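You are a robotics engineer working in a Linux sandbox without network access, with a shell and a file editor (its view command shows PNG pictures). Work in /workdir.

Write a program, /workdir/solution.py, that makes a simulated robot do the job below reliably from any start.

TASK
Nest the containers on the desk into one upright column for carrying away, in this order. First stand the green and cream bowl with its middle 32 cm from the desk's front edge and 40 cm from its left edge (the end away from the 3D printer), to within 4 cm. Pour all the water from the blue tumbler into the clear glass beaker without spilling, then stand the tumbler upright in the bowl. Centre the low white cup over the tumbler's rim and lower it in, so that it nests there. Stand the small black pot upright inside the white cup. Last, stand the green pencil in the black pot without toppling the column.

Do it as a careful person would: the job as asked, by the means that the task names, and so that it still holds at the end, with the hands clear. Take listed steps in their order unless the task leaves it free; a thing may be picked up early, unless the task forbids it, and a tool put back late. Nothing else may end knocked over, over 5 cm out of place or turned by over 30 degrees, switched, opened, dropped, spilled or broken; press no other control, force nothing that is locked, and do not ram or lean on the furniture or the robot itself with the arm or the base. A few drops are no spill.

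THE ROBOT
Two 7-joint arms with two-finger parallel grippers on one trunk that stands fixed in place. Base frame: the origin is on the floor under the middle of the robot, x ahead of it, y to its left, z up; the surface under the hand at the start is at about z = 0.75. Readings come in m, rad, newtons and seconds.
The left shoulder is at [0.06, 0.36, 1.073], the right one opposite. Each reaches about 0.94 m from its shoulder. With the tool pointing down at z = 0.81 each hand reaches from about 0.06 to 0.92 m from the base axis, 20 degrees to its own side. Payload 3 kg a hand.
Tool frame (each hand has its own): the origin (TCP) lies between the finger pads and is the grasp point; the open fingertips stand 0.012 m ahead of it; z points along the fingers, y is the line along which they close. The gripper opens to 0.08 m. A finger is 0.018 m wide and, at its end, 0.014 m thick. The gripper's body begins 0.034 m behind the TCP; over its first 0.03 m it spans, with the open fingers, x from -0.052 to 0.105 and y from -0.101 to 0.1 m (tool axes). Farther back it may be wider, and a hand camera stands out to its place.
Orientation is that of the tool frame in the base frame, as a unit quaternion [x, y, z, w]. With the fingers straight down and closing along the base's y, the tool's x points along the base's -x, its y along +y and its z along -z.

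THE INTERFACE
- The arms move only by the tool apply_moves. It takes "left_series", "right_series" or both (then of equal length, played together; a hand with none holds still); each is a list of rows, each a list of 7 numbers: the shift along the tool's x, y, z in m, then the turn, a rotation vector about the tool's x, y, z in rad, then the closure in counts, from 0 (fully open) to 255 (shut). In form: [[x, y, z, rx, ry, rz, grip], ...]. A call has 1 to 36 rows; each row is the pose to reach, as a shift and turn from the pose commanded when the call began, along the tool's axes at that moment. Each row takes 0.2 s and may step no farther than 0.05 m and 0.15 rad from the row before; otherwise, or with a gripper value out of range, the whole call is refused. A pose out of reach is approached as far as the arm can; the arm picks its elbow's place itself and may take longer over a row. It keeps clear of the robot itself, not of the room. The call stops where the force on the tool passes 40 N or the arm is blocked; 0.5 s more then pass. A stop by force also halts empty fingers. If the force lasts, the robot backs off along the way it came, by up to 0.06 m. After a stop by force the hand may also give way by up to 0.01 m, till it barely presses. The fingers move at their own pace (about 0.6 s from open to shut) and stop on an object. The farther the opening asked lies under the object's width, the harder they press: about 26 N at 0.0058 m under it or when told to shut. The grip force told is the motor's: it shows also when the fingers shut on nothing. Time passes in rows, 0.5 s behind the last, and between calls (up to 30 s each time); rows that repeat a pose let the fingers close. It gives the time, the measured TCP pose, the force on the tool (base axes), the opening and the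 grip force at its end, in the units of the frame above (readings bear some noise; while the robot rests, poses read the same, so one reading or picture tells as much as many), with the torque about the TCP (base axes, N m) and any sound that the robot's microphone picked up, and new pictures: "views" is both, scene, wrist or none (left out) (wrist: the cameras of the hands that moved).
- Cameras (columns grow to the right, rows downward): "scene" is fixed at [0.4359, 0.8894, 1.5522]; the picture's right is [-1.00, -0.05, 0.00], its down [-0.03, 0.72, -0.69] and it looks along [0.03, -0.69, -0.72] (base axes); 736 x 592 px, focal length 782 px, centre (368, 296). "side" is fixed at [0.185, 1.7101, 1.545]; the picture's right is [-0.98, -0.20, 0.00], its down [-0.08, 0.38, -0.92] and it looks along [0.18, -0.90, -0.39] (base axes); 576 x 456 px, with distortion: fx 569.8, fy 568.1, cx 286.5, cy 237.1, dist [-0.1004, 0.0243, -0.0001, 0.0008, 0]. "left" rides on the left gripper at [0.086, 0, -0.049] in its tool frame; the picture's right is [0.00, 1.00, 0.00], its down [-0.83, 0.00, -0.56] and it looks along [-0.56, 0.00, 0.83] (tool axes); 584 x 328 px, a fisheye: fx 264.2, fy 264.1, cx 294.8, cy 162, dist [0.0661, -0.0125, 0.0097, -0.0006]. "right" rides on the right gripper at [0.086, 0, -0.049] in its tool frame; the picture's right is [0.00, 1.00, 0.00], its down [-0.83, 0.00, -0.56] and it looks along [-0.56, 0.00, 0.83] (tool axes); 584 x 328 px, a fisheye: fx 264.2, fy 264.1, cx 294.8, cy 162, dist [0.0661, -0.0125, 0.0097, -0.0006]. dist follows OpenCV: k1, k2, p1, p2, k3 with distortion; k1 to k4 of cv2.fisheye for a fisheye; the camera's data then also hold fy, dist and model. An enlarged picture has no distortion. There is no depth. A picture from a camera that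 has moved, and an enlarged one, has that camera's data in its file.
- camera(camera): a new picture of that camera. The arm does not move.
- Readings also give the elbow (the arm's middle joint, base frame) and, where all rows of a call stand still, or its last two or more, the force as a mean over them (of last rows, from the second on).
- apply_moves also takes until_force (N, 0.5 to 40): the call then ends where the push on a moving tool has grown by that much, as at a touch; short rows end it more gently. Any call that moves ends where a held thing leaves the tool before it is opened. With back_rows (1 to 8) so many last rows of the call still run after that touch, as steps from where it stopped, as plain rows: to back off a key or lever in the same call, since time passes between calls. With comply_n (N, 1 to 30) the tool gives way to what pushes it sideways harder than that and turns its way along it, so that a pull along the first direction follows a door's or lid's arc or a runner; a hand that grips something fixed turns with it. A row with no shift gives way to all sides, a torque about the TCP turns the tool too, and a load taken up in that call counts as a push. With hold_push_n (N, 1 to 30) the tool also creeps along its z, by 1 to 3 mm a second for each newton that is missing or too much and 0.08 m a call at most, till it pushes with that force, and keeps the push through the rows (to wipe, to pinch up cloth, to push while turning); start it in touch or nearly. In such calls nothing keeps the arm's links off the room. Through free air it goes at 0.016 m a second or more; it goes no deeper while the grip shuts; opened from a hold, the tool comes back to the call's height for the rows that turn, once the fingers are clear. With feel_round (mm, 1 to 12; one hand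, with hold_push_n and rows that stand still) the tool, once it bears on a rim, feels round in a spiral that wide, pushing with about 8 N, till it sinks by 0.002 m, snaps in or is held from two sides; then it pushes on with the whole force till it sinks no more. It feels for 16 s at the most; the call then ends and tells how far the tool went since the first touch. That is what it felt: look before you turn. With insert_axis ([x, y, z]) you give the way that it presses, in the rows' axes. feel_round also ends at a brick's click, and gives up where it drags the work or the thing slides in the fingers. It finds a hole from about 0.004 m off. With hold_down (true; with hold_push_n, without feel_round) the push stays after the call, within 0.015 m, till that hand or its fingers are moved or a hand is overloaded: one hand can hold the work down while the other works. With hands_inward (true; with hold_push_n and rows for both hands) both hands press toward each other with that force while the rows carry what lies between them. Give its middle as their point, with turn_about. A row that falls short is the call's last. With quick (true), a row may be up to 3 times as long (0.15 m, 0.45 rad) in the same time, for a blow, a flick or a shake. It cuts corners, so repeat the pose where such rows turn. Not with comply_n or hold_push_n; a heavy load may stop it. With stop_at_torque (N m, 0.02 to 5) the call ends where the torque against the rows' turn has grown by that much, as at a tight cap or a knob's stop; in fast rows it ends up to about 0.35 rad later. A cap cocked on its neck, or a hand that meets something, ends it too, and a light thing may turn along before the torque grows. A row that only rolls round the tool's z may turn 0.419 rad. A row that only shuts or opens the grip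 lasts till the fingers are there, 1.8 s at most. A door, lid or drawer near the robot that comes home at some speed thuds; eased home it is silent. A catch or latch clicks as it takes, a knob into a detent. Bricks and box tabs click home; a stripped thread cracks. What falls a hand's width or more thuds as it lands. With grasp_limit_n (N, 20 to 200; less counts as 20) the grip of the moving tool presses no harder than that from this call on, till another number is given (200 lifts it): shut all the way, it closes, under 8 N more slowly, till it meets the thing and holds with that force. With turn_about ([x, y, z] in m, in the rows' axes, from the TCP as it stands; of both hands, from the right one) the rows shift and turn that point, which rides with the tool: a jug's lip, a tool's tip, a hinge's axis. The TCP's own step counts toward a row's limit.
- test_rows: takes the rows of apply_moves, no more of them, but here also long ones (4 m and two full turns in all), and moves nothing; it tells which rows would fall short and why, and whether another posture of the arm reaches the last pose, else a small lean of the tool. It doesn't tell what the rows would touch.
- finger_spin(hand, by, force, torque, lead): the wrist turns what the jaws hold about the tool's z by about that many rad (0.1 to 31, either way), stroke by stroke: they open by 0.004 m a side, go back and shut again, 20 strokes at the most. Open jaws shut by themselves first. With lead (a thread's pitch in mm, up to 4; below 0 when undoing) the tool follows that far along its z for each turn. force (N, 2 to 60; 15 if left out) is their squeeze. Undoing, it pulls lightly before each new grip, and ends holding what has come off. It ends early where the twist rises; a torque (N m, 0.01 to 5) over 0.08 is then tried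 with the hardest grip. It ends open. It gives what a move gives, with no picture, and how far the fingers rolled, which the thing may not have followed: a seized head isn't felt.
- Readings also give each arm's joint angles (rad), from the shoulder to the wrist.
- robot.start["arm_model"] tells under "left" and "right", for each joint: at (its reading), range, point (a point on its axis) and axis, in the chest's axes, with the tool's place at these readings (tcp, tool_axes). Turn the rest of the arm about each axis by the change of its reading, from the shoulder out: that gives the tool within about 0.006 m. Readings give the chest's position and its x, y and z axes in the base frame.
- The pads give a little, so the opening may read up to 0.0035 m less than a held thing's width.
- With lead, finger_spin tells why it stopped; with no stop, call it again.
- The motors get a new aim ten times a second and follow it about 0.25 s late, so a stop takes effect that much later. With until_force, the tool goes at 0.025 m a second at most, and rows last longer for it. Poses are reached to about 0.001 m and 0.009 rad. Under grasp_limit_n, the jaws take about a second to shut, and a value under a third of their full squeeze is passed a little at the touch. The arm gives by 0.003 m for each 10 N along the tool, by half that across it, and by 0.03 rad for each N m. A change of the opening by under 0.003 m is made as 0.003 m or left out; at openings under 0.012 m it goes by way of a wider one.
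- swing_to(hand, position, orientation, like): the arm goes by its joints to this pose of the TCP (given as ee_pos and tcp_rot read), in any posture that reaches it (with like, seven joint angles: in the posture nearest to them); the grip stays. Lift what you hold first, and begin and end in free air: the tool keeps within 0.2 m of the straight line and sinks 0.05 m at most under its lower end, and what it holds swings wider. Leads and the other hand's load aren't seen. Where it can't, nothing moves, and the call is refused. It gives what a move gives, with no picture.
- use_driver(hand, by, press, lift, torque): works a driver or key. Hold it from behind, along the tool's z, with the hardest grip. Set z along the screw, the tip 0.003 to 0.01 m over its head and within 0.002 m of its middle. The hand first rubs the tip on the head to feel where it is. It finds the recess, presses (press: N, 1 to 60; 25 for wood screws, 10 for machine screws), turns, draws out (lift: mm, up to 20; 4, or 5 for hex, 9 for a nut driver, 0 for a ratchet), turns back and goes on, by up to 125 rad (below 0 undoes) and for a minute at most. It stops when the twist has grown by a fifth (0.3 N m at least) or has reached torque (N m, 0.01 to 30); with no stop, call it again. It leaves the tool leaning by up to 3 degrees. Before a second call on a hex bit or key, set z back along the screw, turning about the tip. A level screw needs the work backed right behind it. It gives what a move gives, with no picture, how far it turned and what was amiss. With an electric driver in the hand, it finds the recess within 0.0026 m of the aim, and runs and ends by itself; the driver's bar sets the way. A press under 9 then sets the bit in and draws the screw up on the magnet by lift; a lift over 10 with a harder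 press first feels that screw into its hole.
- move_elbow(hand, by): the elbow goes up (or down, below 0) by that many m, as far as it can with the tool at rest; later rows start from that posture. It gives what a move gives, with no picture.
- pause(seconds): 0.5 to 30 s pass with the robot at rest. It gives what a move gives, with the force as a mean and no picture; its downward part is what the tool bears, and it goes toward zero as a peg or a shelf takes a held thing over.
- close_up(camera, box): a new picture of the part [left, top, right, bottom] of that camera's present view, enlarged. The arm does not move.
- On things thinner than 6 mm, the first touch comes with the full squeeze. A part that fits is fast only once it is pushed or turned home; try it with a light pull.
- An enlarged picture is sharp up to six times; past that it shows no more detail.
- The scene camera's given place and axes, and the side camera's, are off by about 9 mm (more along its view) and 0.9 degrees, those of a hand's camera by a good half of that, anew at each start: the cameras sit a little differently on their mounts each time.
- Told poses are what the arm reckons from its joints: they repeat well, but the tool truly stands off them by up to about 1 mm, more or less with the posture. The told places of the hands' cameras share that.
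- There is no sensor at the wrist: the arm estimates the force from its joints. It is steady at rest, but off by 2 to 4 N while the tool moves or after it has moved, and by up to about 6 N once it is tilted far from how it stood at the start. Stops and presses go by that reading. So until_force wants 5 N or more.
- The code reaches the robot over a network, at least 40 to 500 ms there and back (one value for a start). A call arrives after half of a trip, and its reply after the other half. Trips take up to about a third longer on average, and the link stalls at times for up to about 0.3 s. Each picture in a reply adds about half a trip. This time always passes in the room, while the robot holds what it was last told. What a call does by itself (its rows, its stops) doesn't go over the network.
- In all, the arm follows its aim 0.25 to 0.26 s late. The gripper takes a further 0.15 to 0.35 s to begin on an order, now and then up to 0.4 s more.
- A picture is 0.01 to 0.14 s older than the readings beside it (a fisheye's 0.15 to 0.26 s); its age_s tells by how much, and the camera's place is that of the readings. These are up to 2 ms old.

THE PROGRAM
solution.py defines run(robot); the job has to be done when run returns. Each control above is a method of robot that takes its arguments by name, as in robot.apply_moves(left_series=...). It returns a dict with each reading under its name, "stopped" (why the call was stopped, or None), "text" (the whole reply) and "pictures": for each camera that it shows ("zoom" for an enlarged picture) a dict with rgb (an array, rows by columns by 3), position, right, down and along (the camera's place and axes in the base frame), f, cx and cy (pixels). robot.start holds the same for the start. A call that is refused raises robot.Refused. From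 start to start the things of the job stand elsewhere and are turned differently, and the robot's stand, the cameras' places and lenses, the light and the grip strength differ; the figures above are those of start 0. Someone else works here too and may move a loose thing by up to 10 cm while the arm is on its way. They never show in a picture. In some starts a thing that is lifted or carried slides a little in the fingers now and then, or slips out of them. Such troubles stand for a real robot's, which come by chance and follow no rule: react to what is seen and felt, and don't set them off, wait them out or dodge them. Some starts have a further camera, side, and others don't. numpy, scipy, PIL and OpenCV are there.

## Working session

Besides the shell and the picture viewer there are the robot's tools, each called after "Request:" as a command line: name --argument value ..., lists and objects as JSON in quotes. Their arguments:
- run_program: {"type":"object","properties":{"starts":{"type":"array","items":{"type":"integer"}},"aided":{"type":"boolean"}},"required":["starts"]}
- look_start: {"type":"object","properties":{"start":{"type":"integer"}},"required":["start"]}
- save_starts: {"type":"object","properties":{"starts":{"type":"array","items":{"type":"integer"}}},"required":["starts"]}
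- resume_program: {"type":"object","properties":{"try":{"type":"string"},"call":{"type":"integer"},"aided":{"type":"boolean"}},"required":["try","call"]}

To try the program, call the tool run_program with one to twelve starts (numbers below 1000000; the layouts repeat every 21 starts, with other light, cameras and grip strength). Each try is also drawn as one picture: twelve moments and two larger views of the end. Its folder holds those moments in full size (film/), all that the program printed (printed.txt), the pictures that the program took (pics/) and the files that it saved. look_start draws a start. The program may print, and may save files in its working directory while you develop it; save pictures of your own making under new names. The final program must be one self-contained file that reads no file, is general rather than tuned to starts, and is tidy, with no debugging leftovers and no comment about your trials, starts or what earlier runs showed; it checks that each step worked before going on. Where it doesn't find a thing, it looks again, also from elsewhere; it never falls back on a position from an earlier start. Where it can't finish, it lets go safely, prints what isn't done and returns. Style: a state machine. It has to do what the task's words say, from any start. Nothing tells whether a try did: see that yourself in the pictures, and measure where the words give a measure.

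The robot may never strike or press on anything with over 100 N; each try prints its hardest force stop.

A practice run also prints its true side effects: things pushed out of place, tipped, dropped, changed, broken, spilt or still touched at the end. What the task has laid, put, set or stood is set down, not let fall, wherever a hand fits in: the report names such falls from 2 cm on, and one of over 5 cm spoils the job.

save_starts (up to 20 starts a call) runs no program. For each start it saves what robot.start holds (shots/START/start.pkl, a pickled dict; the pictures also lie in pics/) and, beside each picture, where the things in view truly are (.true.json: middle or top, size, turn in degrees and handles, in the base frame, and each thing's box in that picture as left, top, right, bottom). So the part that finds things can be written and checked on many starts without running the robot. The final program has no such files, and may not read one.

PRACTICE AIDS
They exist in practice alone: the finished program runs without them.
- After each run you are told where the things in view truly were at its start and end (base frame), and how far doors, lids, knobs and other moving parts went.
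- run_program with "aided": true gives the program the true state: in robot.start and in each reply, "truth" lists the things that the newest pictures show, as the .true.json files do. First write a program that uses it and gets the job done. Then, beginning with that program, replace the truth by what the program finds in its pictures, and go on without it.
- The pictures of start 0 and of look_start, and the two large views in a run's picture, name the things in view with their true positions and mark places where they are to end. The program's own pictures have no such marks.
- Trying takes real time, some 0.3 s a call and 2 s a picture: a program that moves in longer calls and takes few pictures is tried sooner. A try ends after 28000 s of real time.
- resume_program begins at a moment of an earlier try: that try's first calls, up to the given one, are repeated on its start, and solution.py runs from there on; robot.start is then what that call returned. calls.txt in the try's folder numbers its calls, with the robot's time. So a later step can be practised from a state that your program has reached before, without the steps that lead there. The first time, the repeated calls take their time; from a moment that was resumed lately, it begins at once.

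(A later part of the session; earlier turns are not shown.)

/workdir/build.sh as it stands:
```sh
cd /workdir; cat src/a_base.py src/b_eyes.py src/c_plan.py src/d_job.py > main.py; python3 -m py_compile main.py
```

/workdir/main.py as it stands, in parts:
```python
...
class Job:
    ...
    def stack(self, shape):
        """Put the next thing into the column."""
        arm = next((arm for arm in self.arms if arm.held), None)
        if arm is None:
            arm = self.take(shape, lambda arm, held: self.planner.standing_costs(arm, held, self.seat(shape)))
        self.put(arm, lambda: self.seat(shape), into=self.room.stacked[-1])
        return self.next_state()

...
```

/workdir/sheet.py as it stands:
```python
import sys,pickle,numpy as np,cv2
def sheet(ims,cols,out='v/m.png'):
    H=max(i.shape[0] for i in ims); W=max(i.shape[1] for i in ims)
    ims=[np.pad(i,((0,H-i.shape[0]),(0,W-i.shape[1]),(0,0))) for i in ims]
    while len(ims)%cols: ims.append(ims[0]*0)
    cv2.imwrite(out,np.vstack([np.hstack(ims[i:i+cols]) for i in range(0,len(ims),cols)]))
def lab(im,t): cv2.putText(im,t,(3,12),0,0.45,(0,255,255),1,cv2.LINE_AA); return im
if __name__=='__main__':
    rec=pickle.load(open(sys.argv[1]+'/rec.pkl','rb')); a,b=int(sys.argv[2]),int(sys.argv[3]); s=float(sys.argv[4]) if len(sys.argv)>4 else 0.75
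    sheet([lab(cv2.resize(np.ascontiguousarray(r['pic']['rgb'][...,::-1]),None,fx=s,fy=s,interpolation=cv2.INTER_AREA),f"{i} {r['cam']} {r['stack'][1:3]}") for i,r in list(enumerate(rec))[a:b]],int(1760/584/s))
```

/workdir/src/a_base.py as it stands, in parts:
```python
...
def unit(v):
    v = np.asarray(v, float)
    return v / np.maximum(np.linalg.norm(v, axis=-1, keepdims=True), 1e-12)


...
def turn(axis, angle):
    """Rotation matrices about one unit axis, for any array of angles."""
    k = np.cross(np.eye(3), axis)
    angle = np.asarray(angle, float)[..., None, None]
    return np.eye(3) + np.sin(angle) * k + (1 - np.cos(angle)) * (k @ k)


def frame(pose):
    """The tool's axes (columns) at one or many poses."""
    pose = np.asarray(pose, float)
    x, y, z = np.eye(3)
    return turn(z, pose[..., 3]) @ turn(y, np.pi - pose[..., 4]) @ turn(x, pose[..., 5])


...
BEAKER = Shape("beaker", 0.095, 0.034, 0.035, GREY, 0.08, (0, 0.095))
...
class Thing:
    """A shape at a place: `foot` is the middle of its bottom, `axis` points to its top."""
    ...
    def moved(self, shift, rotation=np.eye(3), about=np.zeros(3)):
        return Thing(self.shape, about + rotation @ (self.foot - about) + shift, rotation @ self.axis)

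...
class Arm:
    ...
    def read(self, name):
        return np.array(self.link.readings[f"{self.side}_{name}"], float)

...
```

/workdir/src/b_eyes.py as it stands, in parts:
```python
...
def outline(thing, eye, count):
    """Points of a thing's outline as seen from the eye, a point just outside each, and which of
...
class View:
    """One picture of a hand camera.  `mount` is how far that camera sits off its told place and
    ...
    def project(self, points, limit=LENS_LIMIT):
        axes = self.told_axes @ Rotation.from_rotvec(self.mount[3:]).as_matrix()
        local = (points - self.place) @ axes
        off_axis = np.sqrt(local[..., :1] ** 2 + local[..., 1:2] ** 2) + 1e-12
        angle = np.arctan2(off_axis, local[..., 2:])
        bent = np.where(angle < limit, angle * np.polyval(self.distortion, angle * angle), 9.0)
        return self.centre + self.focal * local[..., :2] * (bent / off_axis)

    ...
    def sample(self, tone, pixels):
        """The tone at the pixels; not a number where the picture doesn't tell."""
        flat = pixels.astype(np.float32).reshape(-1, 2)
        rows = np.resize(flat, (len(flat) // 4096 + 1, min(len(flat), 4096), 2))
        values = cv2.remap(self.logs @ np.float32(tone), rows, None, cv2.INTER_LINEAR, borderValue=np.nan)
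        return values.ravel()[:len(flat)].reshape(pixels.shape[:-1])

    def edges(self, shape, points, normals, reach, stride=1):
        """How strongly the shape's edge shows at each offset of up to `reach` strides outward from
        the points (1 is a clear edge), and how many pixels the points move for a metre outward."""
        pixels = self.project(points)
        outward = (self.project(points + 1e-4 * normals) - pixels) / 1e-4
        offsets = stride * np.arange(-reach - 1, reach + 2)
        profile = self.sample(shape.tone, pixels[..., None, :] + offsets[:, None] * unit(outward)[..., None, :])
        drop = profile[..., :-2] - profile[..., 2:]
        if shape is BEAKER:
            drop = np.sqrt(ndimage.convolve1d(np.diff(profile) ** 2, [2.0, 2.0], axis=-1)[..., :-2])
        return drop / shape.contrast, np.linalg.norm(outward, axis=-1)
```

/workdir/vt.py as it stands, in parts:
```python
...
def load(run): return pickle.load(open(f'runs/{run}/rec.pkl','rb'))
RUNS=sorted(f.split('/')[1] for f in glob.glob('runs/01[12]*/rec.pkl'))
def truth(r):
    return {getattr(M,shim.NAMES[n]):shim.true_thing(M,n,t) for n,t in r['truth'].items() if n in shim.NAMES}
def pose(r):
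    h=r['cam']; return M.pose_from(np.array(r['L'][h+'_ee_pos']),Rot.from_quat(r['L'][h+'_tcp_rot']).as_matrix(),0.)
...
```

View /workdir/v/m.png

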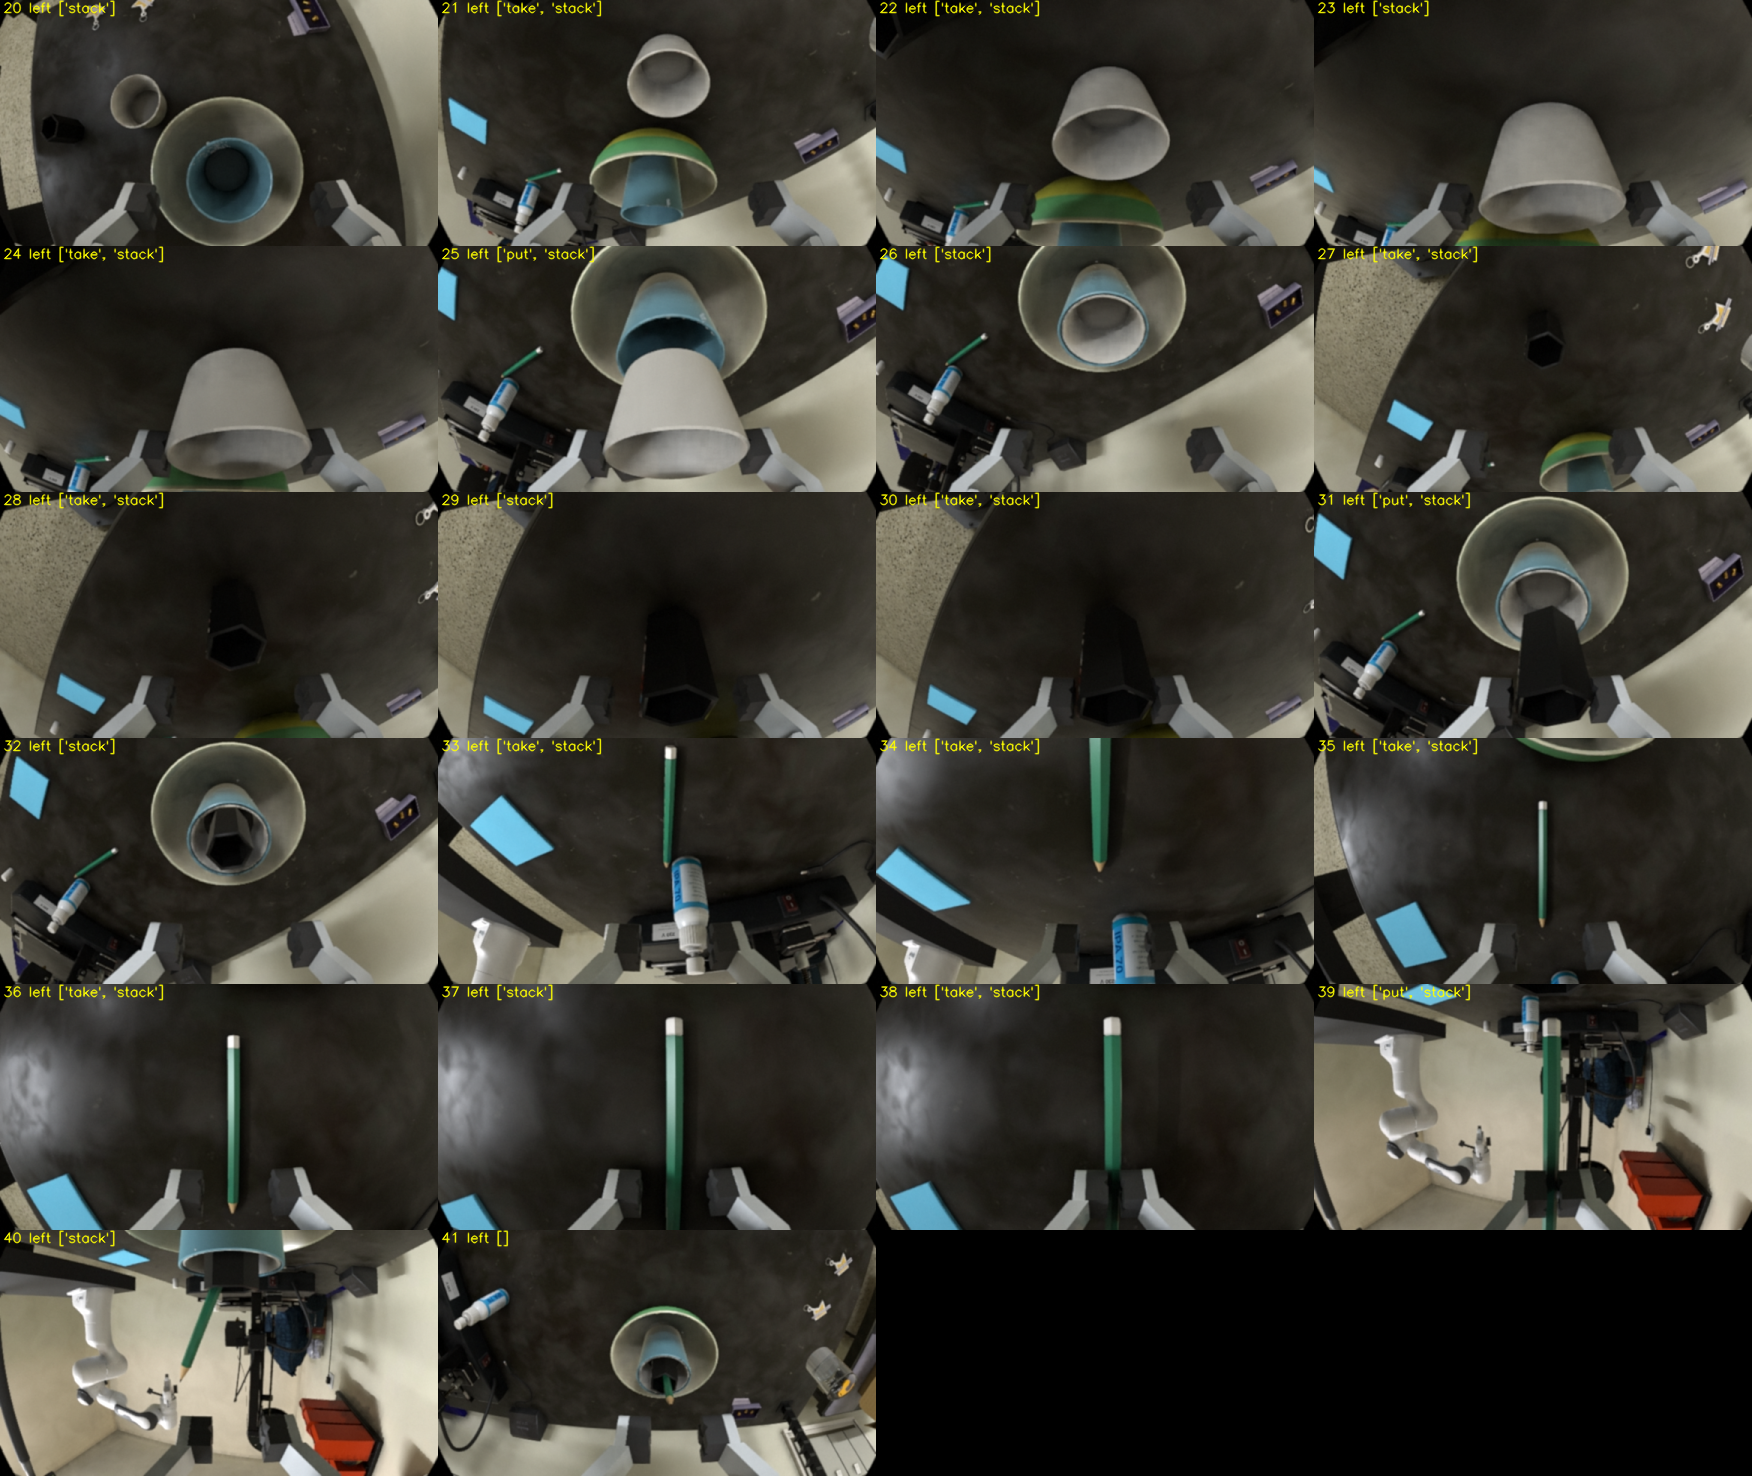

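```bash
cd /workdir && python3 - <<'E'
s=open('src/b_eyes.py').read()
i=s.index('    def edges(self')
s=s[:i]+'''    def edges(self, shape, points, normals, tolerance, steps):
        """How strongly the shape's edge shows (1 is a clear edge) at `steps` offsets to either side
        of the points, within the tolerance.  Also gives a step in pixels, and the pixels to a metre."""
        pixels = self.project(points)
        outward = (self.project(points + 1e-4 * normals) - pixels) / 1e-4
        scale = np.linalg.norm(outward, axis=-1)
        stride = np.maximum(tolerance * scale / steps, 1)
        offsets = np.arange(-steps - 1, steps + 2)[:, None] * (stride[..., None] * unit(outward))[..., None, :]
        profile = self.sample(shape.tone, pixels[..., None, :] + offsets)
        drop = profile[..., :-2] - profile[..., 2:]
        if shape is BEAKER:
            drop = np.hypot(np.diff(profile)[..., 1:], np.diff(profile)[..., :-1]) * 1.4
        return drop / shape.contrast, stride, scale

    def support(self, thing, tolerance, count=36):
        """How many of the outline's points have an edge near them, and how many can be judged."""
        points, normals, shows = outline(thing, self.place, count)
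        strength = np.full(shows.shape, np.nan)
        strength[shows] = self.edges(thing.shape, points[shows], normals[shows], tolerance, 1)[0].max(-1)
        return np.stack([np.nansum(np.clip(strength, 0, 1), -1), np.isfinite(strength).sum(-1)]) / count

    def misfit(self, thing, tolerance):
        """For each edge found near the outline: its offset in pixels, its weight, and how the outline
        moves there with a shift and turn of the thing, and with one of the camera's mount."""
        points, normals, shows = outline(thing, self.place, 60)
        points, normals = points[shows], normals[shows]
        strength, stride, scale = self.edges(thing.shape, points, normals, tolerance, 4)
        before, at, after = strength[:, :-2], strength[:, 1:-1], strength[:, 2:]
        steps = np.arange(-3, 4) + (before - after) / np.minimum(2 * (before + after - 2 * at), -1e-6)
        peaks = np.where((at >= before) & (at >= after) & (at > 0), at, 0)
        pick = np.arange(len(points)), np.argmax(np.sqrt(peaks) * np.exp(-np.arange(-3, 4) ** 2 / 18), 1)
        found = peaks[pick] > 0.3
        pixels = scale[:, None] * normals
        by_thing = np.concatenate([pixels, np.cross(points - thing.middle, pixels)], 1)
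        by_mount = -np.concatenate([pixels @ self.told_axes, np.cross(points - self.place, pixels) @ self.told_axes], 1)
        weights = np.minimum(peaks[pick], 1) ** 2 / (1 + (scale * OUTLINE_ERROR) ** 2)
        return (steps[pick] * stride)[found], weights[found], stride[found], by_thing[found], by_mount[found]


OUTLINE_ERROR = 0.0007
MOUNT_ERROR = np.array([0.004, 0.004, 0.005, 0.008, 0.008, 0.008])
STANDING = np.diag([0.02, 0.02, 0, 0, 0, 0])
LYING = np.diag([0.02, 0.02, 0, 0, 0, 0.2])


def fit(views, things, freedom, tolerances, mounts=()):
    """Move the things, and the given camera mounts, so that the outlines lie on the pictures' edges.
    The rows of `freedom` are shifts and turns of a thing that are about as large as may be expected."""
    things = list(things)
    state = np.concatenate([np.zeros(7 * len(things)), *[mount / MOUNT_ERROR for mount in mounts]])
    for tolerance in tolerances:
        blocks = []
        for view in views:
            for index, thing in enumerate(things):
                offsets, weights, strides, by_thing, by_mount = view.misfit(thing, tolerance)
                slopes = np.zeros((len(offsets), len(state)))
                slopes[:, 7 * index:7 * index + 7] = np.column_stack([by_thing @ freedom.T, np.ones(len(offsets))])
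                for number, mount in enumerate(mounts):
                    if mount is view.mount:
                        slopes[:, 7 * len(things) + 6 * number:][:, :6] = by_mount * MOUNT_ERROR
                blocks.append((slopes, offsets - state[7 * index + 6], weights, strides))
        slopes, offsets, weights, strides = (np.concatenate(parts) for parts in zip(*blocks))
        change = np.zeros(len(state))
        for width in (3.0, 1.5, 1.0, 1.0):
            trust = weights / (strides ** 2 + ((offsets - slopes @ change) / width) ** 2)
            change = np.linalg.solve(slopes.T * trust @ slopes + np.eye(len(state)), slopes.T * trust @ offsets - state)
        state += change
        for index, thing in enumerate(things):
            twist = change[7 * index:7 * index + 6] @ freedom
            things[index] = thing.moved(twist[:3], Rotation.from_rotvec(twist[3:]).as_matrix(), thing.middle)
        for mount, scaled in zip(mounts, state[7 * len(things):].reshape(-1, 6)):
            mount[:] = scaled * MOUNT_ERROR
    return things
'''
open('src/b_eyes.py','w').write(s)
E
sh build.sh
cat > t1.py <<'E'
from vt import *
import time
# reference mounts from truth (all approach views + survey), then survey-only BA
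ref={}
for run in RUNS:
    rec=load(run); T=truth(rec[5]); 
    mounts={'left':np.zeros(6),'right':np.zeros(6)}
    vs=[view(r,mounts) for r in rec[:6]]
    th=[T[s] for s in (M.BOWL,M.TUMBLER,M.CUP) if s in T]
    M.fit(vs,th,np.zeros((6,6)),[.014,.01,.007,.004,.002,.002],list(mounts.values()))
    ref[run]={k:v.copy() for k,v in mounts.items()}
    for m in mounts.values(): m[:]=0
    t=time.time()
    out=M.fit(vs,[x.moved(np.array([.004,-.003,0])) for x in th],M.STANDING,[.014,.01,.007,.004,.002,.002],list(mounts.values()))
    print(run,round(time.time()-t,2),[np.round((a.foot-b.foot)[:2]*1000,1).tolist() for a,b in zip(out,th)])
    for k in mounts: print('    ',k,np.round(ref[run][k]*1000,1),np.round((mounts[k]-ref[run][k])*1000,1))
pickle.dump(ref,open('ref0.pkl','wb'))
E
python3 t1.py
```

```text
011_start0 0.11 [[-0.8, -1.4], [3.2, -0.5], [-1.5, -0.1]]
     left [-7.1 -0.2 -2.4  1.4 -6.3 -3.8] [ 1.2 -0.6  1.7 -1.8 -1.9  4.8]
     right [-3.3 -0.1  9.3  4.6 -5.7  2.9] [ 0.8  0.6  1.4  1.5 -2.4  6. ]
011_start1 0.11 [[-1.2, 1.6], [-0.3, 0.0], [-1.1, 0.6]]
     left [ 4.   7.6  4.6 -5.2 -9.  -3. ] [ 0.1  0.7  1.6  1.9 -1.   1.9]
     right [ 2.9  1.3  5.9 -0.8 -8.  -0.7] [-0.8  1.2  2.7  2.9  3.2 -2. ]
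011_start2 0.16 [[1.6, -1.3], [1.1, 0.1], [0.5, -0.5]]
     left [  4.2   2.7   3.4 -12.4   1.1   1.6] [-0.5  0.3 -0.7  1.   1.7 -1.5]
     right [-1.1  5.9  6.7  1.9  4.4 -7.6] [ 1.2 -1.1 -2.2 -2.9 -4.2  4.8]
011_start4 0.16 [[0.9, -2.0], [1.1, 1.8], [-0.8, -0.0]]
     left [-2.3  2.1 -6.   2.2 -2.8  4.8] [-0.9 -1.3 -1.5 -2.9  1.4  1.7]
     right [  5.3  -3.9 -13.5  -2.6  -5.1 -15.8] [-0.2 -0.6 -2.3 -1.5 -0.2  3. ]
012_start10 0.15 [[0.8, 1.1], [0.4, -1.3], [0.1, 0.1]]
     left [ -0.6   0.1   1.6 -11.6  -1.5   7.4] [-1.1  0.2 -0.   0.5  1.8 -2.5]
     right [ 1.6  1.2  3.2 -7.  10.6  6.4] [ 1.2 -0.7  0.4 -2.3 -2.9 -6.3]
012_start11 0.24 [[-0.1, -0.2], [0.6, 0.4], [0.5, 0.7]]
     left [-0.6 -2.  -6.   9.2 -2.  -3.4] [-0.4  0.4  1.3  1.   1.2  2. ]
     right [ 5.9  2.6  5.2  1.4  1.5 -2.5] [-0.6  0.4 -0.   0.9  0.8  2.9]
012_start3 0.16 [[-1.3, 1.3], [0.5, -2.7], [-0.8, 0.1]]
     left [ -4.3   0.    2.   -0.7  -6.2 -11.8] [-0.4  3.2  1.2  7.4 -0.3 -3.5]
     right [ 3.1  0.6 -4.6  6.4  8.9  6.2] [-2.3 -0.8  1.7 -1.8  5.9 -8.4]
012_start5 0.12 [[-0.1, -0.1], [0.3, 0.3], [0.4, -0.0]]
     left [-3.2 -4.3 -7.3 -5.1  2.   1.1] [ 0.1 -0.4 -0.1 -0.8  0.1 -0.8]
     right [-1.1  4.9  6.3 -9.6 -2.7  2.9] [-0.2 -0.1 -0.  -0.3  0.2  1.1]
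012_start6 0.11 [[-3.6, 2.9], [0.4, 0.6], [0.8, 3.8]]
     left [ -2.8   7.4 -14.1   1.1   3.4   2.4] [-0.1 -0.4  4.  -0.4 -0.1 -0.3]
     right [ 7.   2.9 -0.4 -1.8  2.1 -9.8] [-0.8  1.9  5.6  4.6  2.4 -0.7]
012_start7 0.1 [[0.0, -0.2], [1.2, -0.2], [0.6, -0.1]]
     left [  2.5   0.9  -6.2 -10.7  12.2   1.8] [ 0.5  1.   0.4  2.1 -0.6 -1.8]
     right [ 1.6  2.2 -8.  -3.7  6.4 -7. ] [ 0.9 -0.1  0.8 -0.3 -2.6  1.3]
012_start8 0.1 [[-2.3, 0.8], [0.2, -1.2], [-0.6, -0.8]]
     left [ -8.8  -3.3   4.4 -10.9   1.6   3.5] [ 1.3  2.6  2.5  6.5 -3.9  0.9]
     right [ 2.8 -0.6 -2.5  2.1 -1.  -7.5] [-0.3  0.3  2.1  0.8  1.2 -0.1]
012_start9 0.15 [[0.2, 0.2], [0.5, -0.9], [0.8, -0.1]]
     left [ 2.5  0.4 -3.9 -3.3  1.2 -6.8] [ 0.7  0.1  0.7  0.1 -0.8 -2.9]
     right [ -0.8   3.8  -4.2   8.8 -10.5   2. ] [-0.3  0.   0.6 -0.3 -0.   0.6]
```

```bash
cd /workdir && cat > t2.py <<'E'
from vt import *
import collections,sys
SH={'place_bowl':M.BOWL,'pour':M.TUMBLER}
def target(r):
    for k in SH:
        if k in r['stack']: return SH[k]
    return M.COLUMN[len(r['stacked'])] if len(r['stacked'])<5 else None
res=collections.defaultdict(list)
for run in RUNS[4:]:
    rec=load(run); T=truth(rec[5]); 
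    mounts={'left':np.zeros(6),'right':np.zeros(6)}
    vs=[view(r,mounts) for r in rec[:6]]
    th=[T[s] for s in (M.BOWL,M.TUMBLER,M.CUP) if s in T]
    out=M.fit(vs,[x.moved(np.array([.004,-.003,0])) for x in th],M.STANDING,[.014,.01,.007,.004,.002,.002],list(mounts.values()))
    for r in rec[6:]:
        if r['held'] or not ('approach' in r['stack'] or 'take' in r['stack']) : continue
        sh=target(r); t=truth(r)[sh]; v=view(r,mounts); p=pose(r)
        f=M.fit([v],[t.moved(np.array([.002,-.002,0]))],M.STANDING if t.upright else M.LYING,[.006,.004,.002,.001])[0]
        e=(f.middle-t.middle)@M.turn(M.UP,p[3])*1000
        h=p[2]-max(t.top[2],t.foot[2]); lvl=0 if h>0.06 else 1 if h>0.012 else 2
        su=v.support(f,0.001)
        res[sh.name,lvl].append((*e[:2],su[0]/su[1],su[1]))
for k in sorted(res): print(k,' '.join(f'({a:.1f},{b:.1f}|{c:.2f},{d:.1f})' for a,b,c,d in res[k]))
E
python3 t2.py
```

```text
('bowl', 0) (-0.9,-1.6|0.95,1.0) (-0.5,0.9|1.00,1.0) (1.9,0.2|1.00,0.3) (1.6,-0.6|1.00,0.9) (-0.9,0.6|1.00,1.0) (1.1,3.1|0.98,1.0) (0.1,-0.1|1.00,1.0) (0.7,3.3|0.98,1.0) (-1.3,0.2|1.00,1.0)
('bowl', 1) (-1.4,-1.9|0.82,0.9) (-0.9,0.5|0.94,0.9) (2.8,0.0|nan,0.0) (1.8,-2.1|0.65,0.9) (-1.5,0.2|0.85,0.9) (0.8,3.8|0.73,0.9) (-0.7,-0.8|0.91,0.9) (0.4,3.8|0.71,0.9) (-2.0,0.4|0.92,0.9)
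('bowl', 2) (-1.3,-1.9|0.51,0.5) (-1.6,-1.7|0.72,0.6) (2.8,-0.0|nan,0.0) (-0.3,-12.9|0.62,0.4) (-1.2,1.0|0.91,0.5) (0.6,4.4|0.56,0.4) (-1.5,-0.8|0.72,0.6) (0.1,4.2|0.58,0.5) (-3.2,-1.1|0.68,0.6)
('cup', 0) (-0.6,-1.3|1.00,1.7) (-0.1,0.8|1.00,1.7) (3.2,-0.1|1.00,1.7) (1.3,0.0|1.00,1.7) (-0.6,-1.5|1.00,1.7) (-0.2,1.1|1.00,1.7) (-1.6,-0.5|1.00,1.7) (-0.9,-0.4|1.00,1.7)
('cup', 1) (-1.3,-1.5|1.00,1.7) (-0.4,0.9|1.00,1.7) (4.3,0.4|1.00,1.7) (0.2,0.5|1.00,1.7) (-1.8,-1.3|1.00,1.7) (-0.3,1.1|1.00,1.7) (-3.5,-0.4|1.00,1.7) (-2.3,-0.2|0.97,1.7)
('cup', 2) (-1.8,-1.3|0.94,1.4) (-0.4,1.1|1.00,1.3) (4.3,1.1|1.00,1.4) (-0.0,0.4|0.99,1.4) (-3.1,-1.2|1.00,1.5) (-0.3,1.5|1.00,1.5) (-4.7,-0.6|0.93,1.4) (-2.7,-0.3|0.90,1.5)
('pencil', 0) (-7.3,-1.5|0.79,1.7) (0.7,1.0|1.00,1.7) (4.4,0.3|1.00,1.7) (-1.4,0.1|1.00,1.7) (-2.5,1.9|0.87,1.6) (1.7,-1.2|0.91,1.6) (1.4,-1.4|0.97,1.6) (-0.8,1.2|0.97,1.7) (-2.9,2.9|0.91,1.6) (1.8,-1.8|0.92,1.6)
('pencil', 1) (-7.5,-1.7|0.77,1.7) (-5.2,1.0|0.81,1.7) (0.8,1.1|0.76,1.7) (-5.2,1.0|1.00,0.9) (-2.4,1.2|0.91,1.6) (2.5,-0.8|0.89,1.6) (-1.3,-0.6|0.77,1.6) (1.3,0.2|0.86,1.6) (-6.7,0.3|1.00,0.9) (-3.1,1.6|0.94,1.6) (1.5,-0.7|0.88,1.6)
('pencil', 2) (-6.6,-2.2|0.72,1.7) (-5.5,0.8|0.74,1.7) (7.7,1.7|0.73,1.7) (-2.0,1.1|0.91,1.1) (1.3,0.7|0.89,1.6) (-2.4,0.3|1.00,1.1) (1.7,-0.2|0.99,1.6)
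('pot', 0) (-1.5,-3.3|0.71,1.7) (-4.1,0.6|0.78,1.7) (-0.2,-2.7|0.94,1.7) (-1.7,-0.9|0.80,1.7) (0.3,-1.4|0.64,1.7) (-4.4,0.7|0.65,1.7) (-4.8,0.5|0.82,1.7) (-2.1,0.8|0.98,1.7) (-1.1,0.8|0.98,1.7)
('pot', 1) (-1.5,-2.8|0.89,1.7) (-3.1,0.4|0.84,1.7) (1.4,-4.0|0.90,1.7) (-2.0,-0.0|0.88,1.7) (0.9,-1.8|0.73,1.7) (-4.7,0.1|0.72,1.7) (-5.3,0.3|0.87,1.7) (0.5,-0.3|0.97,1.7) (-2.2,0.7|0.99,1.7)
('pot', 2) (0.7,-2.9|0.93,1.7) (-1.0,0.1|0.85,1.7) (4.1,-2.8|0.92,1.7) (0.0,0.1|0.89,1.7) (-3.2,-1.7|0.79,1.7) (-0.4,-0.7|0.67,1.7) (-4.4,0.7|0.82,1.7) (1.0,1.2|0.99,1.7)
('tumbler', 0) (0.6,-2.1|1.00,1.0) (0.9,1.2|1.00,1.7) (2.5,0.8|0.87,1.7) (-0.5,1.0|1.00,1.0) (-0.6,-0.2|1.00,1.0) (0.3,-0.6|1.00,1.0) (-1.7,-0.6|1.00,1.0) (-0.4,-0.4|1.00,1.7)
('tumbler', 1) (0.4,-2.4|1.00,0.9) (1.0,0.8|1.00,1.6) (3.3,1.3|0.93,1.6) (-0.5,0.7|1.00,0.9) (-1.2,-0.9|1.00,1.0) (-0.1,-0.5|1.00,1.0) (-1.9,-0.4|1.00,0.8) (-1.1,-0.8|1.00,1.7)
('tumbler', 2) (0.2,-2.6|1.00,0.4) (0.7,0.6|1.00,1.0) (3.9,1.2|1.00,0.9) (-0.8,0.9|1.00,0.4) (-0.9,-0.6|1.00,1.1) (-0.5,-0.5|1.00,0.4) (-1.9,-0.3|1.00,0.4) (-1.1,-0.8|1.00,0.9)/workdir/t2.py:22: RuntimeWarning: invalid value encountered in scalar divide
  res[sh.name,lvl].append((*e[:2],su[0]/su[1],su[1]))
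```

```bash
cd /workdir && python3 - <<'E'
from vt import *
ims=[]
for run,i in [('012_start8',0),('012_start8',4),('012_start3',1),('012_start5',4),('012_start6',2),('012_start10',3)]:
    r=load(run)[i]; im=r['pic']['rgb'][228:328,90:500,::-1]
    ims.append(cv2.resize((255*(im/255)**0.7).astype(np.uint8),None,fx=2.1,fy=2.1,interpolation=cv2.INTER_CUBIC))
r=load('012_start8')[1]; im=r['pic']['rgb'][228:328,110:230,::-1]
big=cv2.resize((255*(im/255)**0.7).astype(np.uint8),None,fx=7,fy=7,interpolation=cv2.INTER_CUBIC)
im=r['pic']['rgb'][228:328,390:510,::-1]
big2=cv2.resize((255*(im/255)**0.7).astype(np.uint8),None,fx=7,fy=7,interpolation=cv2.INTER_CUBIC)
sheet(ims,2,'v/a.png'); a=cv2.imread('v/a.png'); b=np.hstack([big,big2]); b=np.pad(b,((0,0),(0,a.shape[1]-b.shape[1]),(0,0)))
cv2.imwrite('v/m.png',np.vstack([a,b]))
E
```

```text
(no output)
```

View /workdir/v/m.png

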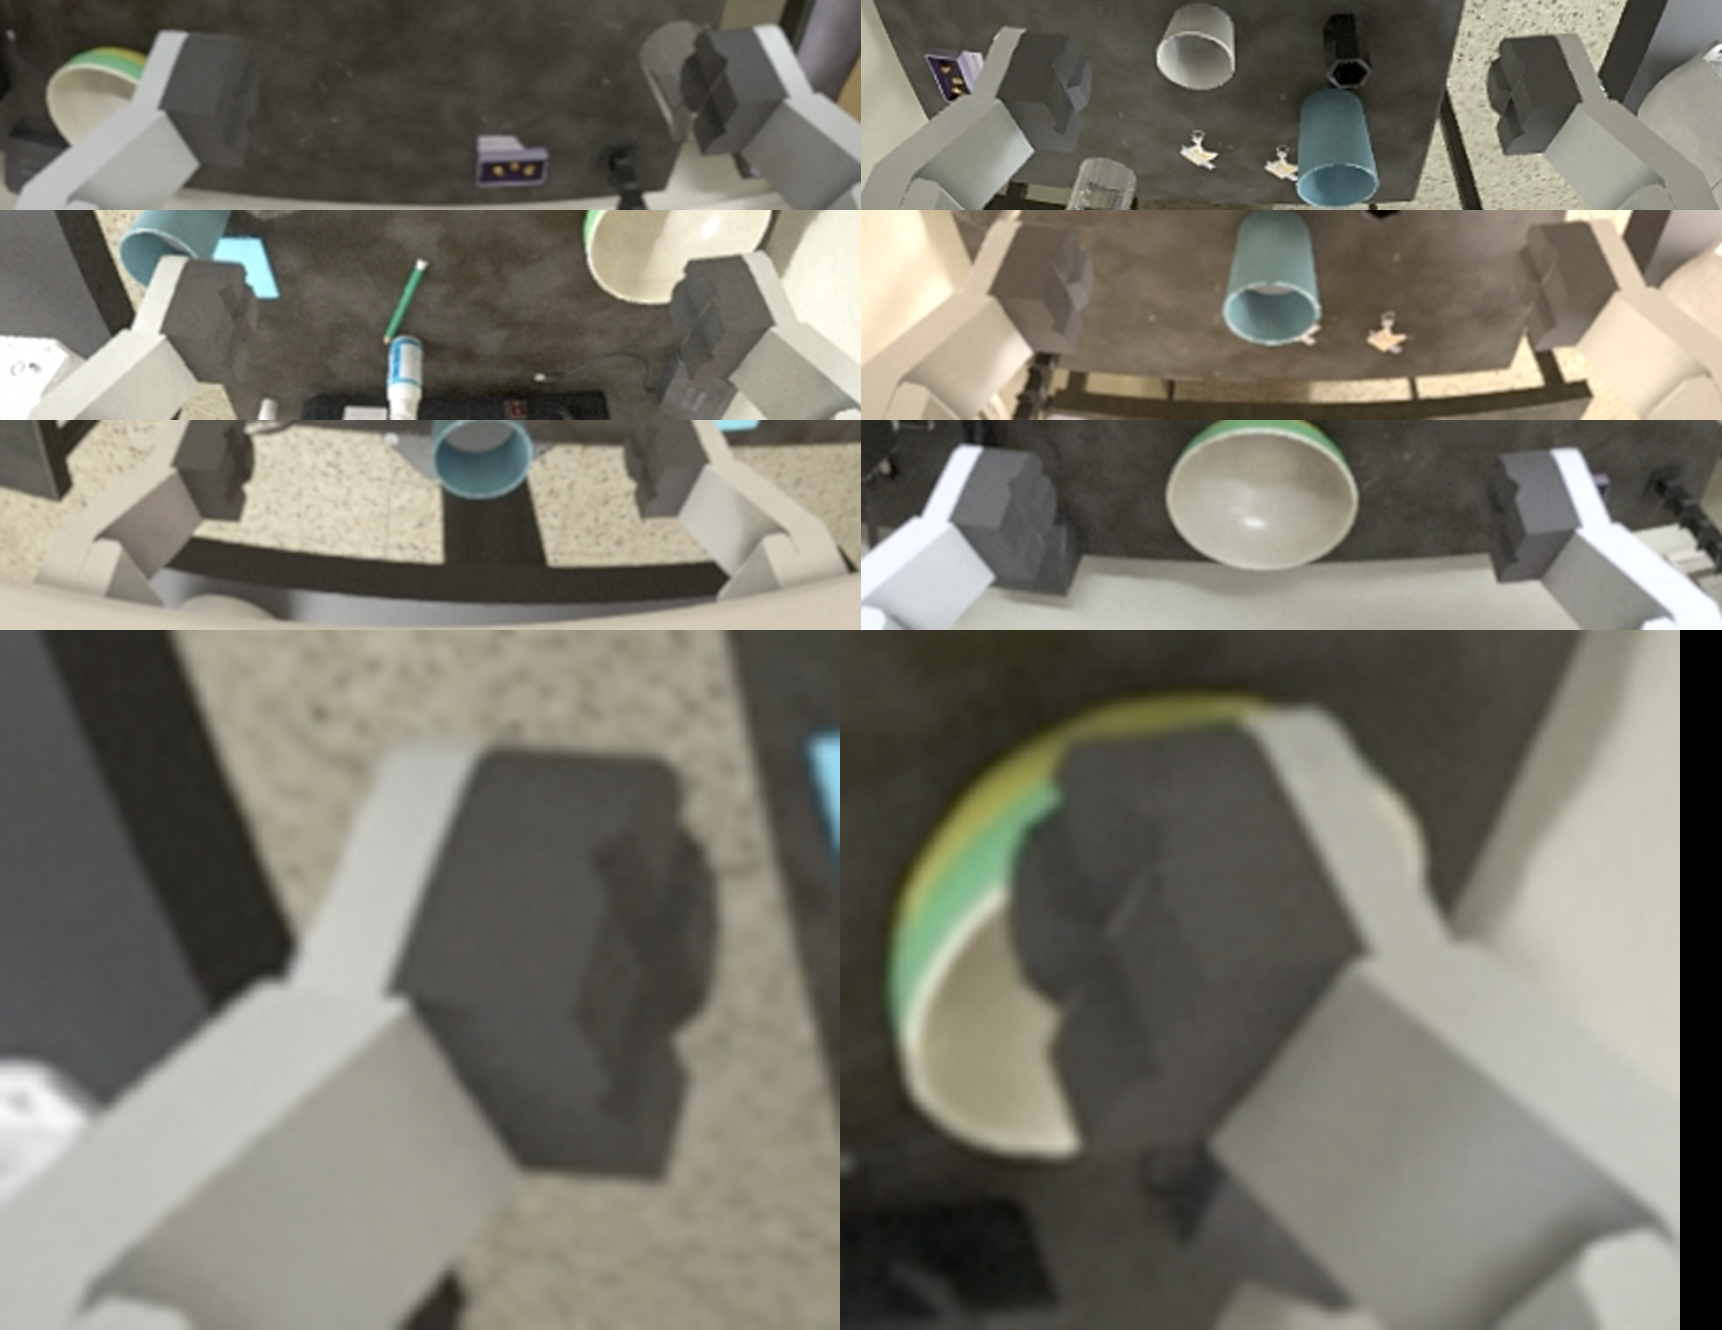

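```bash
cd /workdir && cat > t3.py <<'E'
from vt import *
from dataclasses import replace
from scipy.optimize import least_squares
from scipy.sparse import lil_matrix
ref=pickle.load(open('ref0.pkl','rb'))
SH={'place_bowl':M.BOWL,'pour':M.TUMBLER}
def target(r):
    for k in SH:
        if k in r['stack']: return SH[k]
    return M.COLUMN[len(r['stacked'])] if len(r['stacked'])<5 else None
def edgepx(v,shape,p,n,tol):
    st,stride,scale=v.edges(shape,p,n,tol,4)
    b,a,c=st[:,:-2],st[:,1:-1],st[:,2:]
    steps=np.arange(-3,4)+(b-c)/np.minimum(2*(b+c-2*a),-1e-6)
    pk=np.where((a>=b)&(a>=c)&(a>0),a,0); k=np.arange(len(p)),np.argmax(np.sqrt(pk)*np.exp(-np.arange(-3,4)**2/18),1)
    u=v.project(p); d=M.unit(v.project(p+1e-4*n)-u)
    return u+d*(steps[k]*stride)[:,None],d,pk[k]>0.8
def seam(q,half,p,eye):
    # q: x, y1,z1 (tip end), y0,z0 (corner), y2,z2 (far end)
    A=np.array([q[0],half+q[1],0.011]);B=np.array([q[0],half+q[2],q[3]]);C=np.array([-q[0],half+q[4],q[3]]); 
    t=np.linspace(.15,.85,8)[:,None]; P=[];T=[]
    for s in(1,-1):
        for a,b in((A,B),(B,C)):
            P.append((a+t*(b-a))*[1,s,1]); T.append(np.tile((b-a)*[1,s,1]*s,(8,1)))
    P=np.concatenate(P)@M.frame(p).T+p[:3]; T=np.concatenate(T)@M.frame(p).T
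    return P,M.unit(np.cross(P-eye,T))
shapes=[M.BOWL,M.TUMBLER,M.CUP]
dims=np.array([[s.height,s.foot_radius,s.rim_radius,0] for s in shapes]); q=np.array([.009,.011,.011,-.008,.011]); sb=0
runs=RUNS; items=[]
for ri,run in enumerate(runs):
    rec=load(run); mounts=ref[run]
    for i,r in enumerate(rec):
        T=truth(r); 
        if i<6: th=[truth(rec[5])[s] for s in shapes]
        elif not r['held'] and 'approach' in r['stack'] and target(r) in shapes: th=[T[target(r)]]
        else: continue
        v=view(r,mounts); raw=M.View(r['pic'],mounts[r['cam']])
        items.append((2*ri+(r['cam']=='right'),v,raw,th,pose(r),r['L'][r['cam']+'_width']/2))
mm=[ref[run][c] for run in runs for c in('left','right')]
def mk(t,d):
    k=shapes.index(t.shape); s=t.shape
    seen=(d[k,0]-.004,d[k,0]) if k==0 else (0,d[k,0])
    ns=replace(s,height=d[k,0],foot_radius=d[k,1],rim_radius=d[k,2],seen=seen)
    return M.Thing(ns,np.array([t.foot[0],t.foot[1],.75]),t.axis),k
for it,tol in enumerate([.005,.003,.002,.001]):
    obs=[]
    for mi,v,raw,th,p,half in items:
        for t in th:
            t2,k=mk(t,dims); P,N,S=M.outline(t2,v.place,48); S=S&M.outline(t,v.place,48)[2]
            u,d,ok=edgepx(v,t.shape,P,N,tol); obs.append((mi,v,t,u,d,ok&S))
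        P,N=seam(q,half,p,v.place); u,d,ok=edgepx(raw,M.POT,P,N,tol); obs.append((mi,raw,(half,p),u,d,ok))
    def f(x,split=False):
        d=x[:12].reshape(3,4); qq=x[12:17]; out=[]
        for m,y in zip(mm,x[17:].reshape(-1,6)): m[:]=y
        for mi,v,t,u,dr,ok in obs:
            if isinstance(t,tuple): P=seam(qq,*t,v.place)[0]; b=0
            else: t2,k=mk(t,d); P=M.outline(t2,v.place,48)[0]; b=d[k,3]*1000
            out.append((((u-v.project(P))*dr).sum(1)-b)[ok])
        if split: return out
        return np.concatenate(out+[(d-dims).ravel()*300,(qq-q)*1000,x[17:]*50])
    x0=np.concatenate([dims.ravel(),q,np.concatenate(mm)]); n=len(f(x0)); S=lil_matrix((n,len(x0))); S[:,:17]=1; a=0
    for o in obs: k=o[5].sum(); S[a:a+k,17+6*o[0]:23+6*o[0]]=1; a+=k
    for j in range(len(x0)-17): S[a+17+j,17+j]=1
    x=x0
    from scipy.optimize._numdiff import approx_derivative
    J=approx_derivative(f,x,sparsity=S,method='2-point',abs_step=1e-6).toarray(); r0=f(x); dx=0*x
    for _ in range(6):
        w=1/(1+((r0+J@dx)/(1.0 if it else 2))**2); dx=-np.linalg.solve(J.T*w@J,J.T*w@r0)
    x=x+dx; out=f(x,True); dims=x[:12].reshape(3,4); q=x[12:17]
    print(np.round(dims*1000,2).tolist(),np.round(q*1000,2))
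    for name in('bowl','tumbler','cup','seam'):
        e=np.concatenate([o for o,b in zip(out,obs) if (name=='seam')==isinstance(b[2],tuple) and (name=='seam' or b[2].shape.name==name)]); print('   ',name,len(e),np.round(np.percentile(abs(e),[50,90]),2))
pickle.dump(ref,open('ref.pkl','wb'))
print(np.round(np.std(mm,0)*1000,1))
E
python3 t3.py
```

```text
[[64.79, 56.48, 77.75, 0.95], [93.4, 32.19, 36.69, 0.13], [43.73, 27.52, 32.95, 0.89]] [ 9.55 13.49 14.01 -4.65 14.02]
    bowl 3472 [0.42 1.52]
    tumbler 6643 [0.69 1.95]
    cup 7330 [0.31 0.97]
    seam 1874 [0.87 5.95]
[[64.89, 51.14, 77.72, 0.97], [94.35, 32.15, 36.58, 0.31], [44.02, 27.76, 32.88, 0.88]] [ 9.27 14.05 14.3  -4.92 15.75]
    bowl 3381 [0.35 1.34]
    tumbler 6659 [0.59 1.7 ]
    cup 7308 [0.29 0.85]
    seam 2119 [0.63 2.25]
[[64.81, 49.32, 77.75, 0.94], [94.22, 32.39, 36.67, 0.25], [44.04, 27.94, 32.82, 0.87]] [ 9.28 14.08 14.3  -5.54 16.14]
    bowl 3228 [0.33 1.19]
    tumbler 6643 [0.58 1.72]
    cup 7277 [0.28 0.84]
    seam 2047 [0.59 2.16]
[[64.72, 48.47, 77.74, 0.94], [94.04, 32.51, 36.74, 0.21], [43.99, 28.03, 32.78, 0.88]] [ 9.18 14.17 14.37 -5.72 16.56]
    bowl 3165 [0.33 1.14]
    tumbler 6647 [0.59 1.73]
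    cup 7270 [0.28 0.85]
    seam 1945 [0.6  2.02]
[4.1 3.2 6.3 5.6 5.  5.3]
```

```bash
cd /workdir && cat > t4.py <<'E'
from vt import *
src=open('t3.py').read(); exec(src[src.index('def edgepx'):src.index('shapes=[')])
ref=pickle.load(open('ref.pkl','rb')); q=np.array([9.18,14.17,14.37,-5.72,16.56])/1000
ims=[]
for run,i in [('012_start8',0),('012_start8',4),('012_start3',1),('012_start5',4),('012_start6',2),('012_start10',3),('012_start7',3),('012_start9',1)]:
    r=load(run)[i]; v=M.View(r['pic'],ref[run][r['cam']]); P,N=seam(q,r['L'][r['cam']+'_width']/2,pose(r),v.place)
    u,d,ok=edgepx(v,M.POT,P,N,.002); s=4
    im=cv2.resize((255*(r['pic']['rgb'][...,::-1]/255)**0.7).astype(np.uint8),None,fx=s,fy=s,interpolation=cv2.INTER_CUBIC)
    for a in v.project(P): cv2.circle(im,tuple(((a+.5)*s).astype(int)),2,(0,0,255),-1)
    for a in u[ok]: cv2.circle(im,tuple(((a+.5)*s).astype(int)),1,(0,255,0),-1)
    for c in (v.project(P)[:16].mean(0),v.project(P)[16:].mean(0)):
        x,y=(c*s).astype(int); ims.append(np.pad(im,((0,300),(0,0),(0,0)))[y-150:y+150,x-140:x+140])
sheet(ims,6)
E
python3 t4.py
```

```text
(no output)
```

View /workdir/v/m.png

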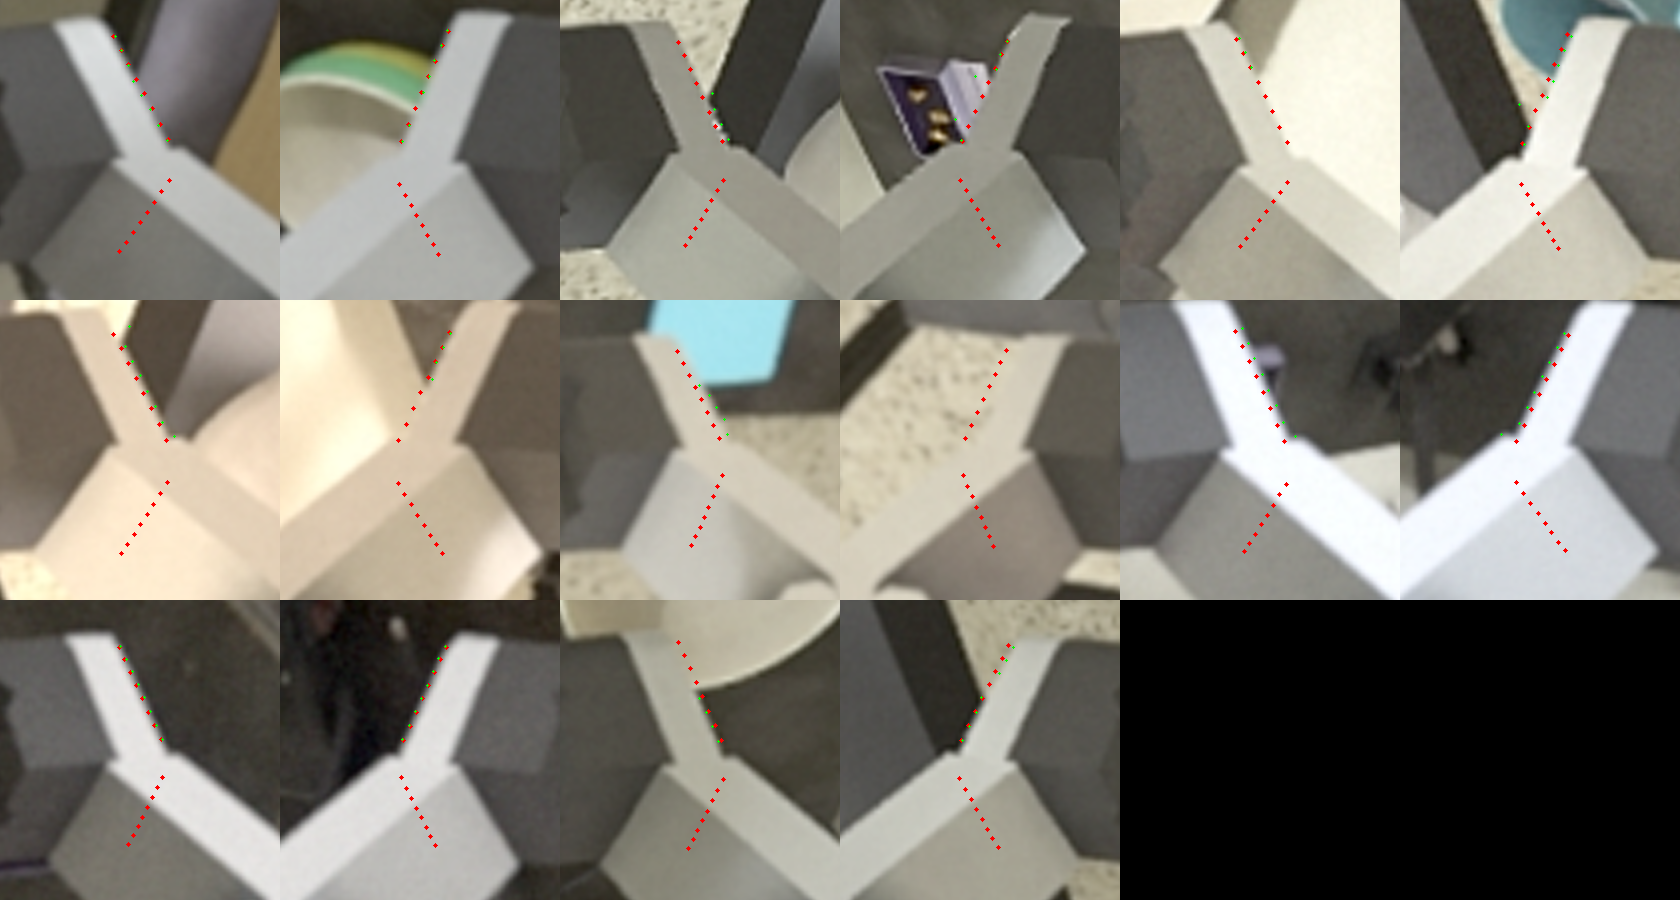

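```bash
cd /workdir && sed -i 's/return P,M.unit(np.cross(P-eye,T))/return P,-M.unit(np.cross(P-eye,T))/; s/q=np.array(\[.009,.011,.011,-.008,.011\])/q=np.array([.009,.0098,.0098,-.0055,.0098])/' t3.py && python3 t3.py
```

```text
[[64.81, 56.05, 77.7, 0.98], [93.68, 32.09, 36.7, 0.15], [43.84, 27.63, 33.06, 0.82]] [ 9.41  8.81  8.87 -4.    8.54]
    bowl 3472 [0.42 1.59]
    tumbler 6643 [0.7  2.08]
    cup 7330 [0.33 1.04]
    seam 4863 [0.68 1.96]
[[64.9, 51.71, 77.72, 0.97], [94.49, 31.9, 36.54, 0.42], [44.12, 27.84, 32.96, 0.83]] [ 9.67  8.69  8.69 -4.22  8.36]
    bowl 3358 [0.37 1.45]
    tumbler 6628 [0.57 1.71]
    cup 7311 [0.3  0.94]
    seam 4882 [0.53 1.8 ]
[[64.81, 49.96, 77.73, 0.95], [94.32, 32.07, 36.63, 0.37], [44.17, 28.01, 32.9, 0.82]] [ 9.69  8.65  8.67 -4.09  8.34]
    bowl 3235 [0.35 1.34]
    tumbler 6628 [0.57 1.74]
    cup 7279 [0.3  0.95]
    seam 4861 [0.56 1.7 ]
[[64.72, 48.7, 77.72, 0.96], [94.13, 32.12, 36.67, 0.35], [44.14, 28.1, 32.84, 0.84]] [ 9.7   8.64  8.65 -3.97  8.35]
    bowl 3188 [0.34 1.29]
    tumbler 6623 [0.57 1.76]
    cup 7270 [0.3  0.96]
    seam 4839 [0.59 1.76]
[4.1 3.3 6.5 5.2 5.1 5.2]
```

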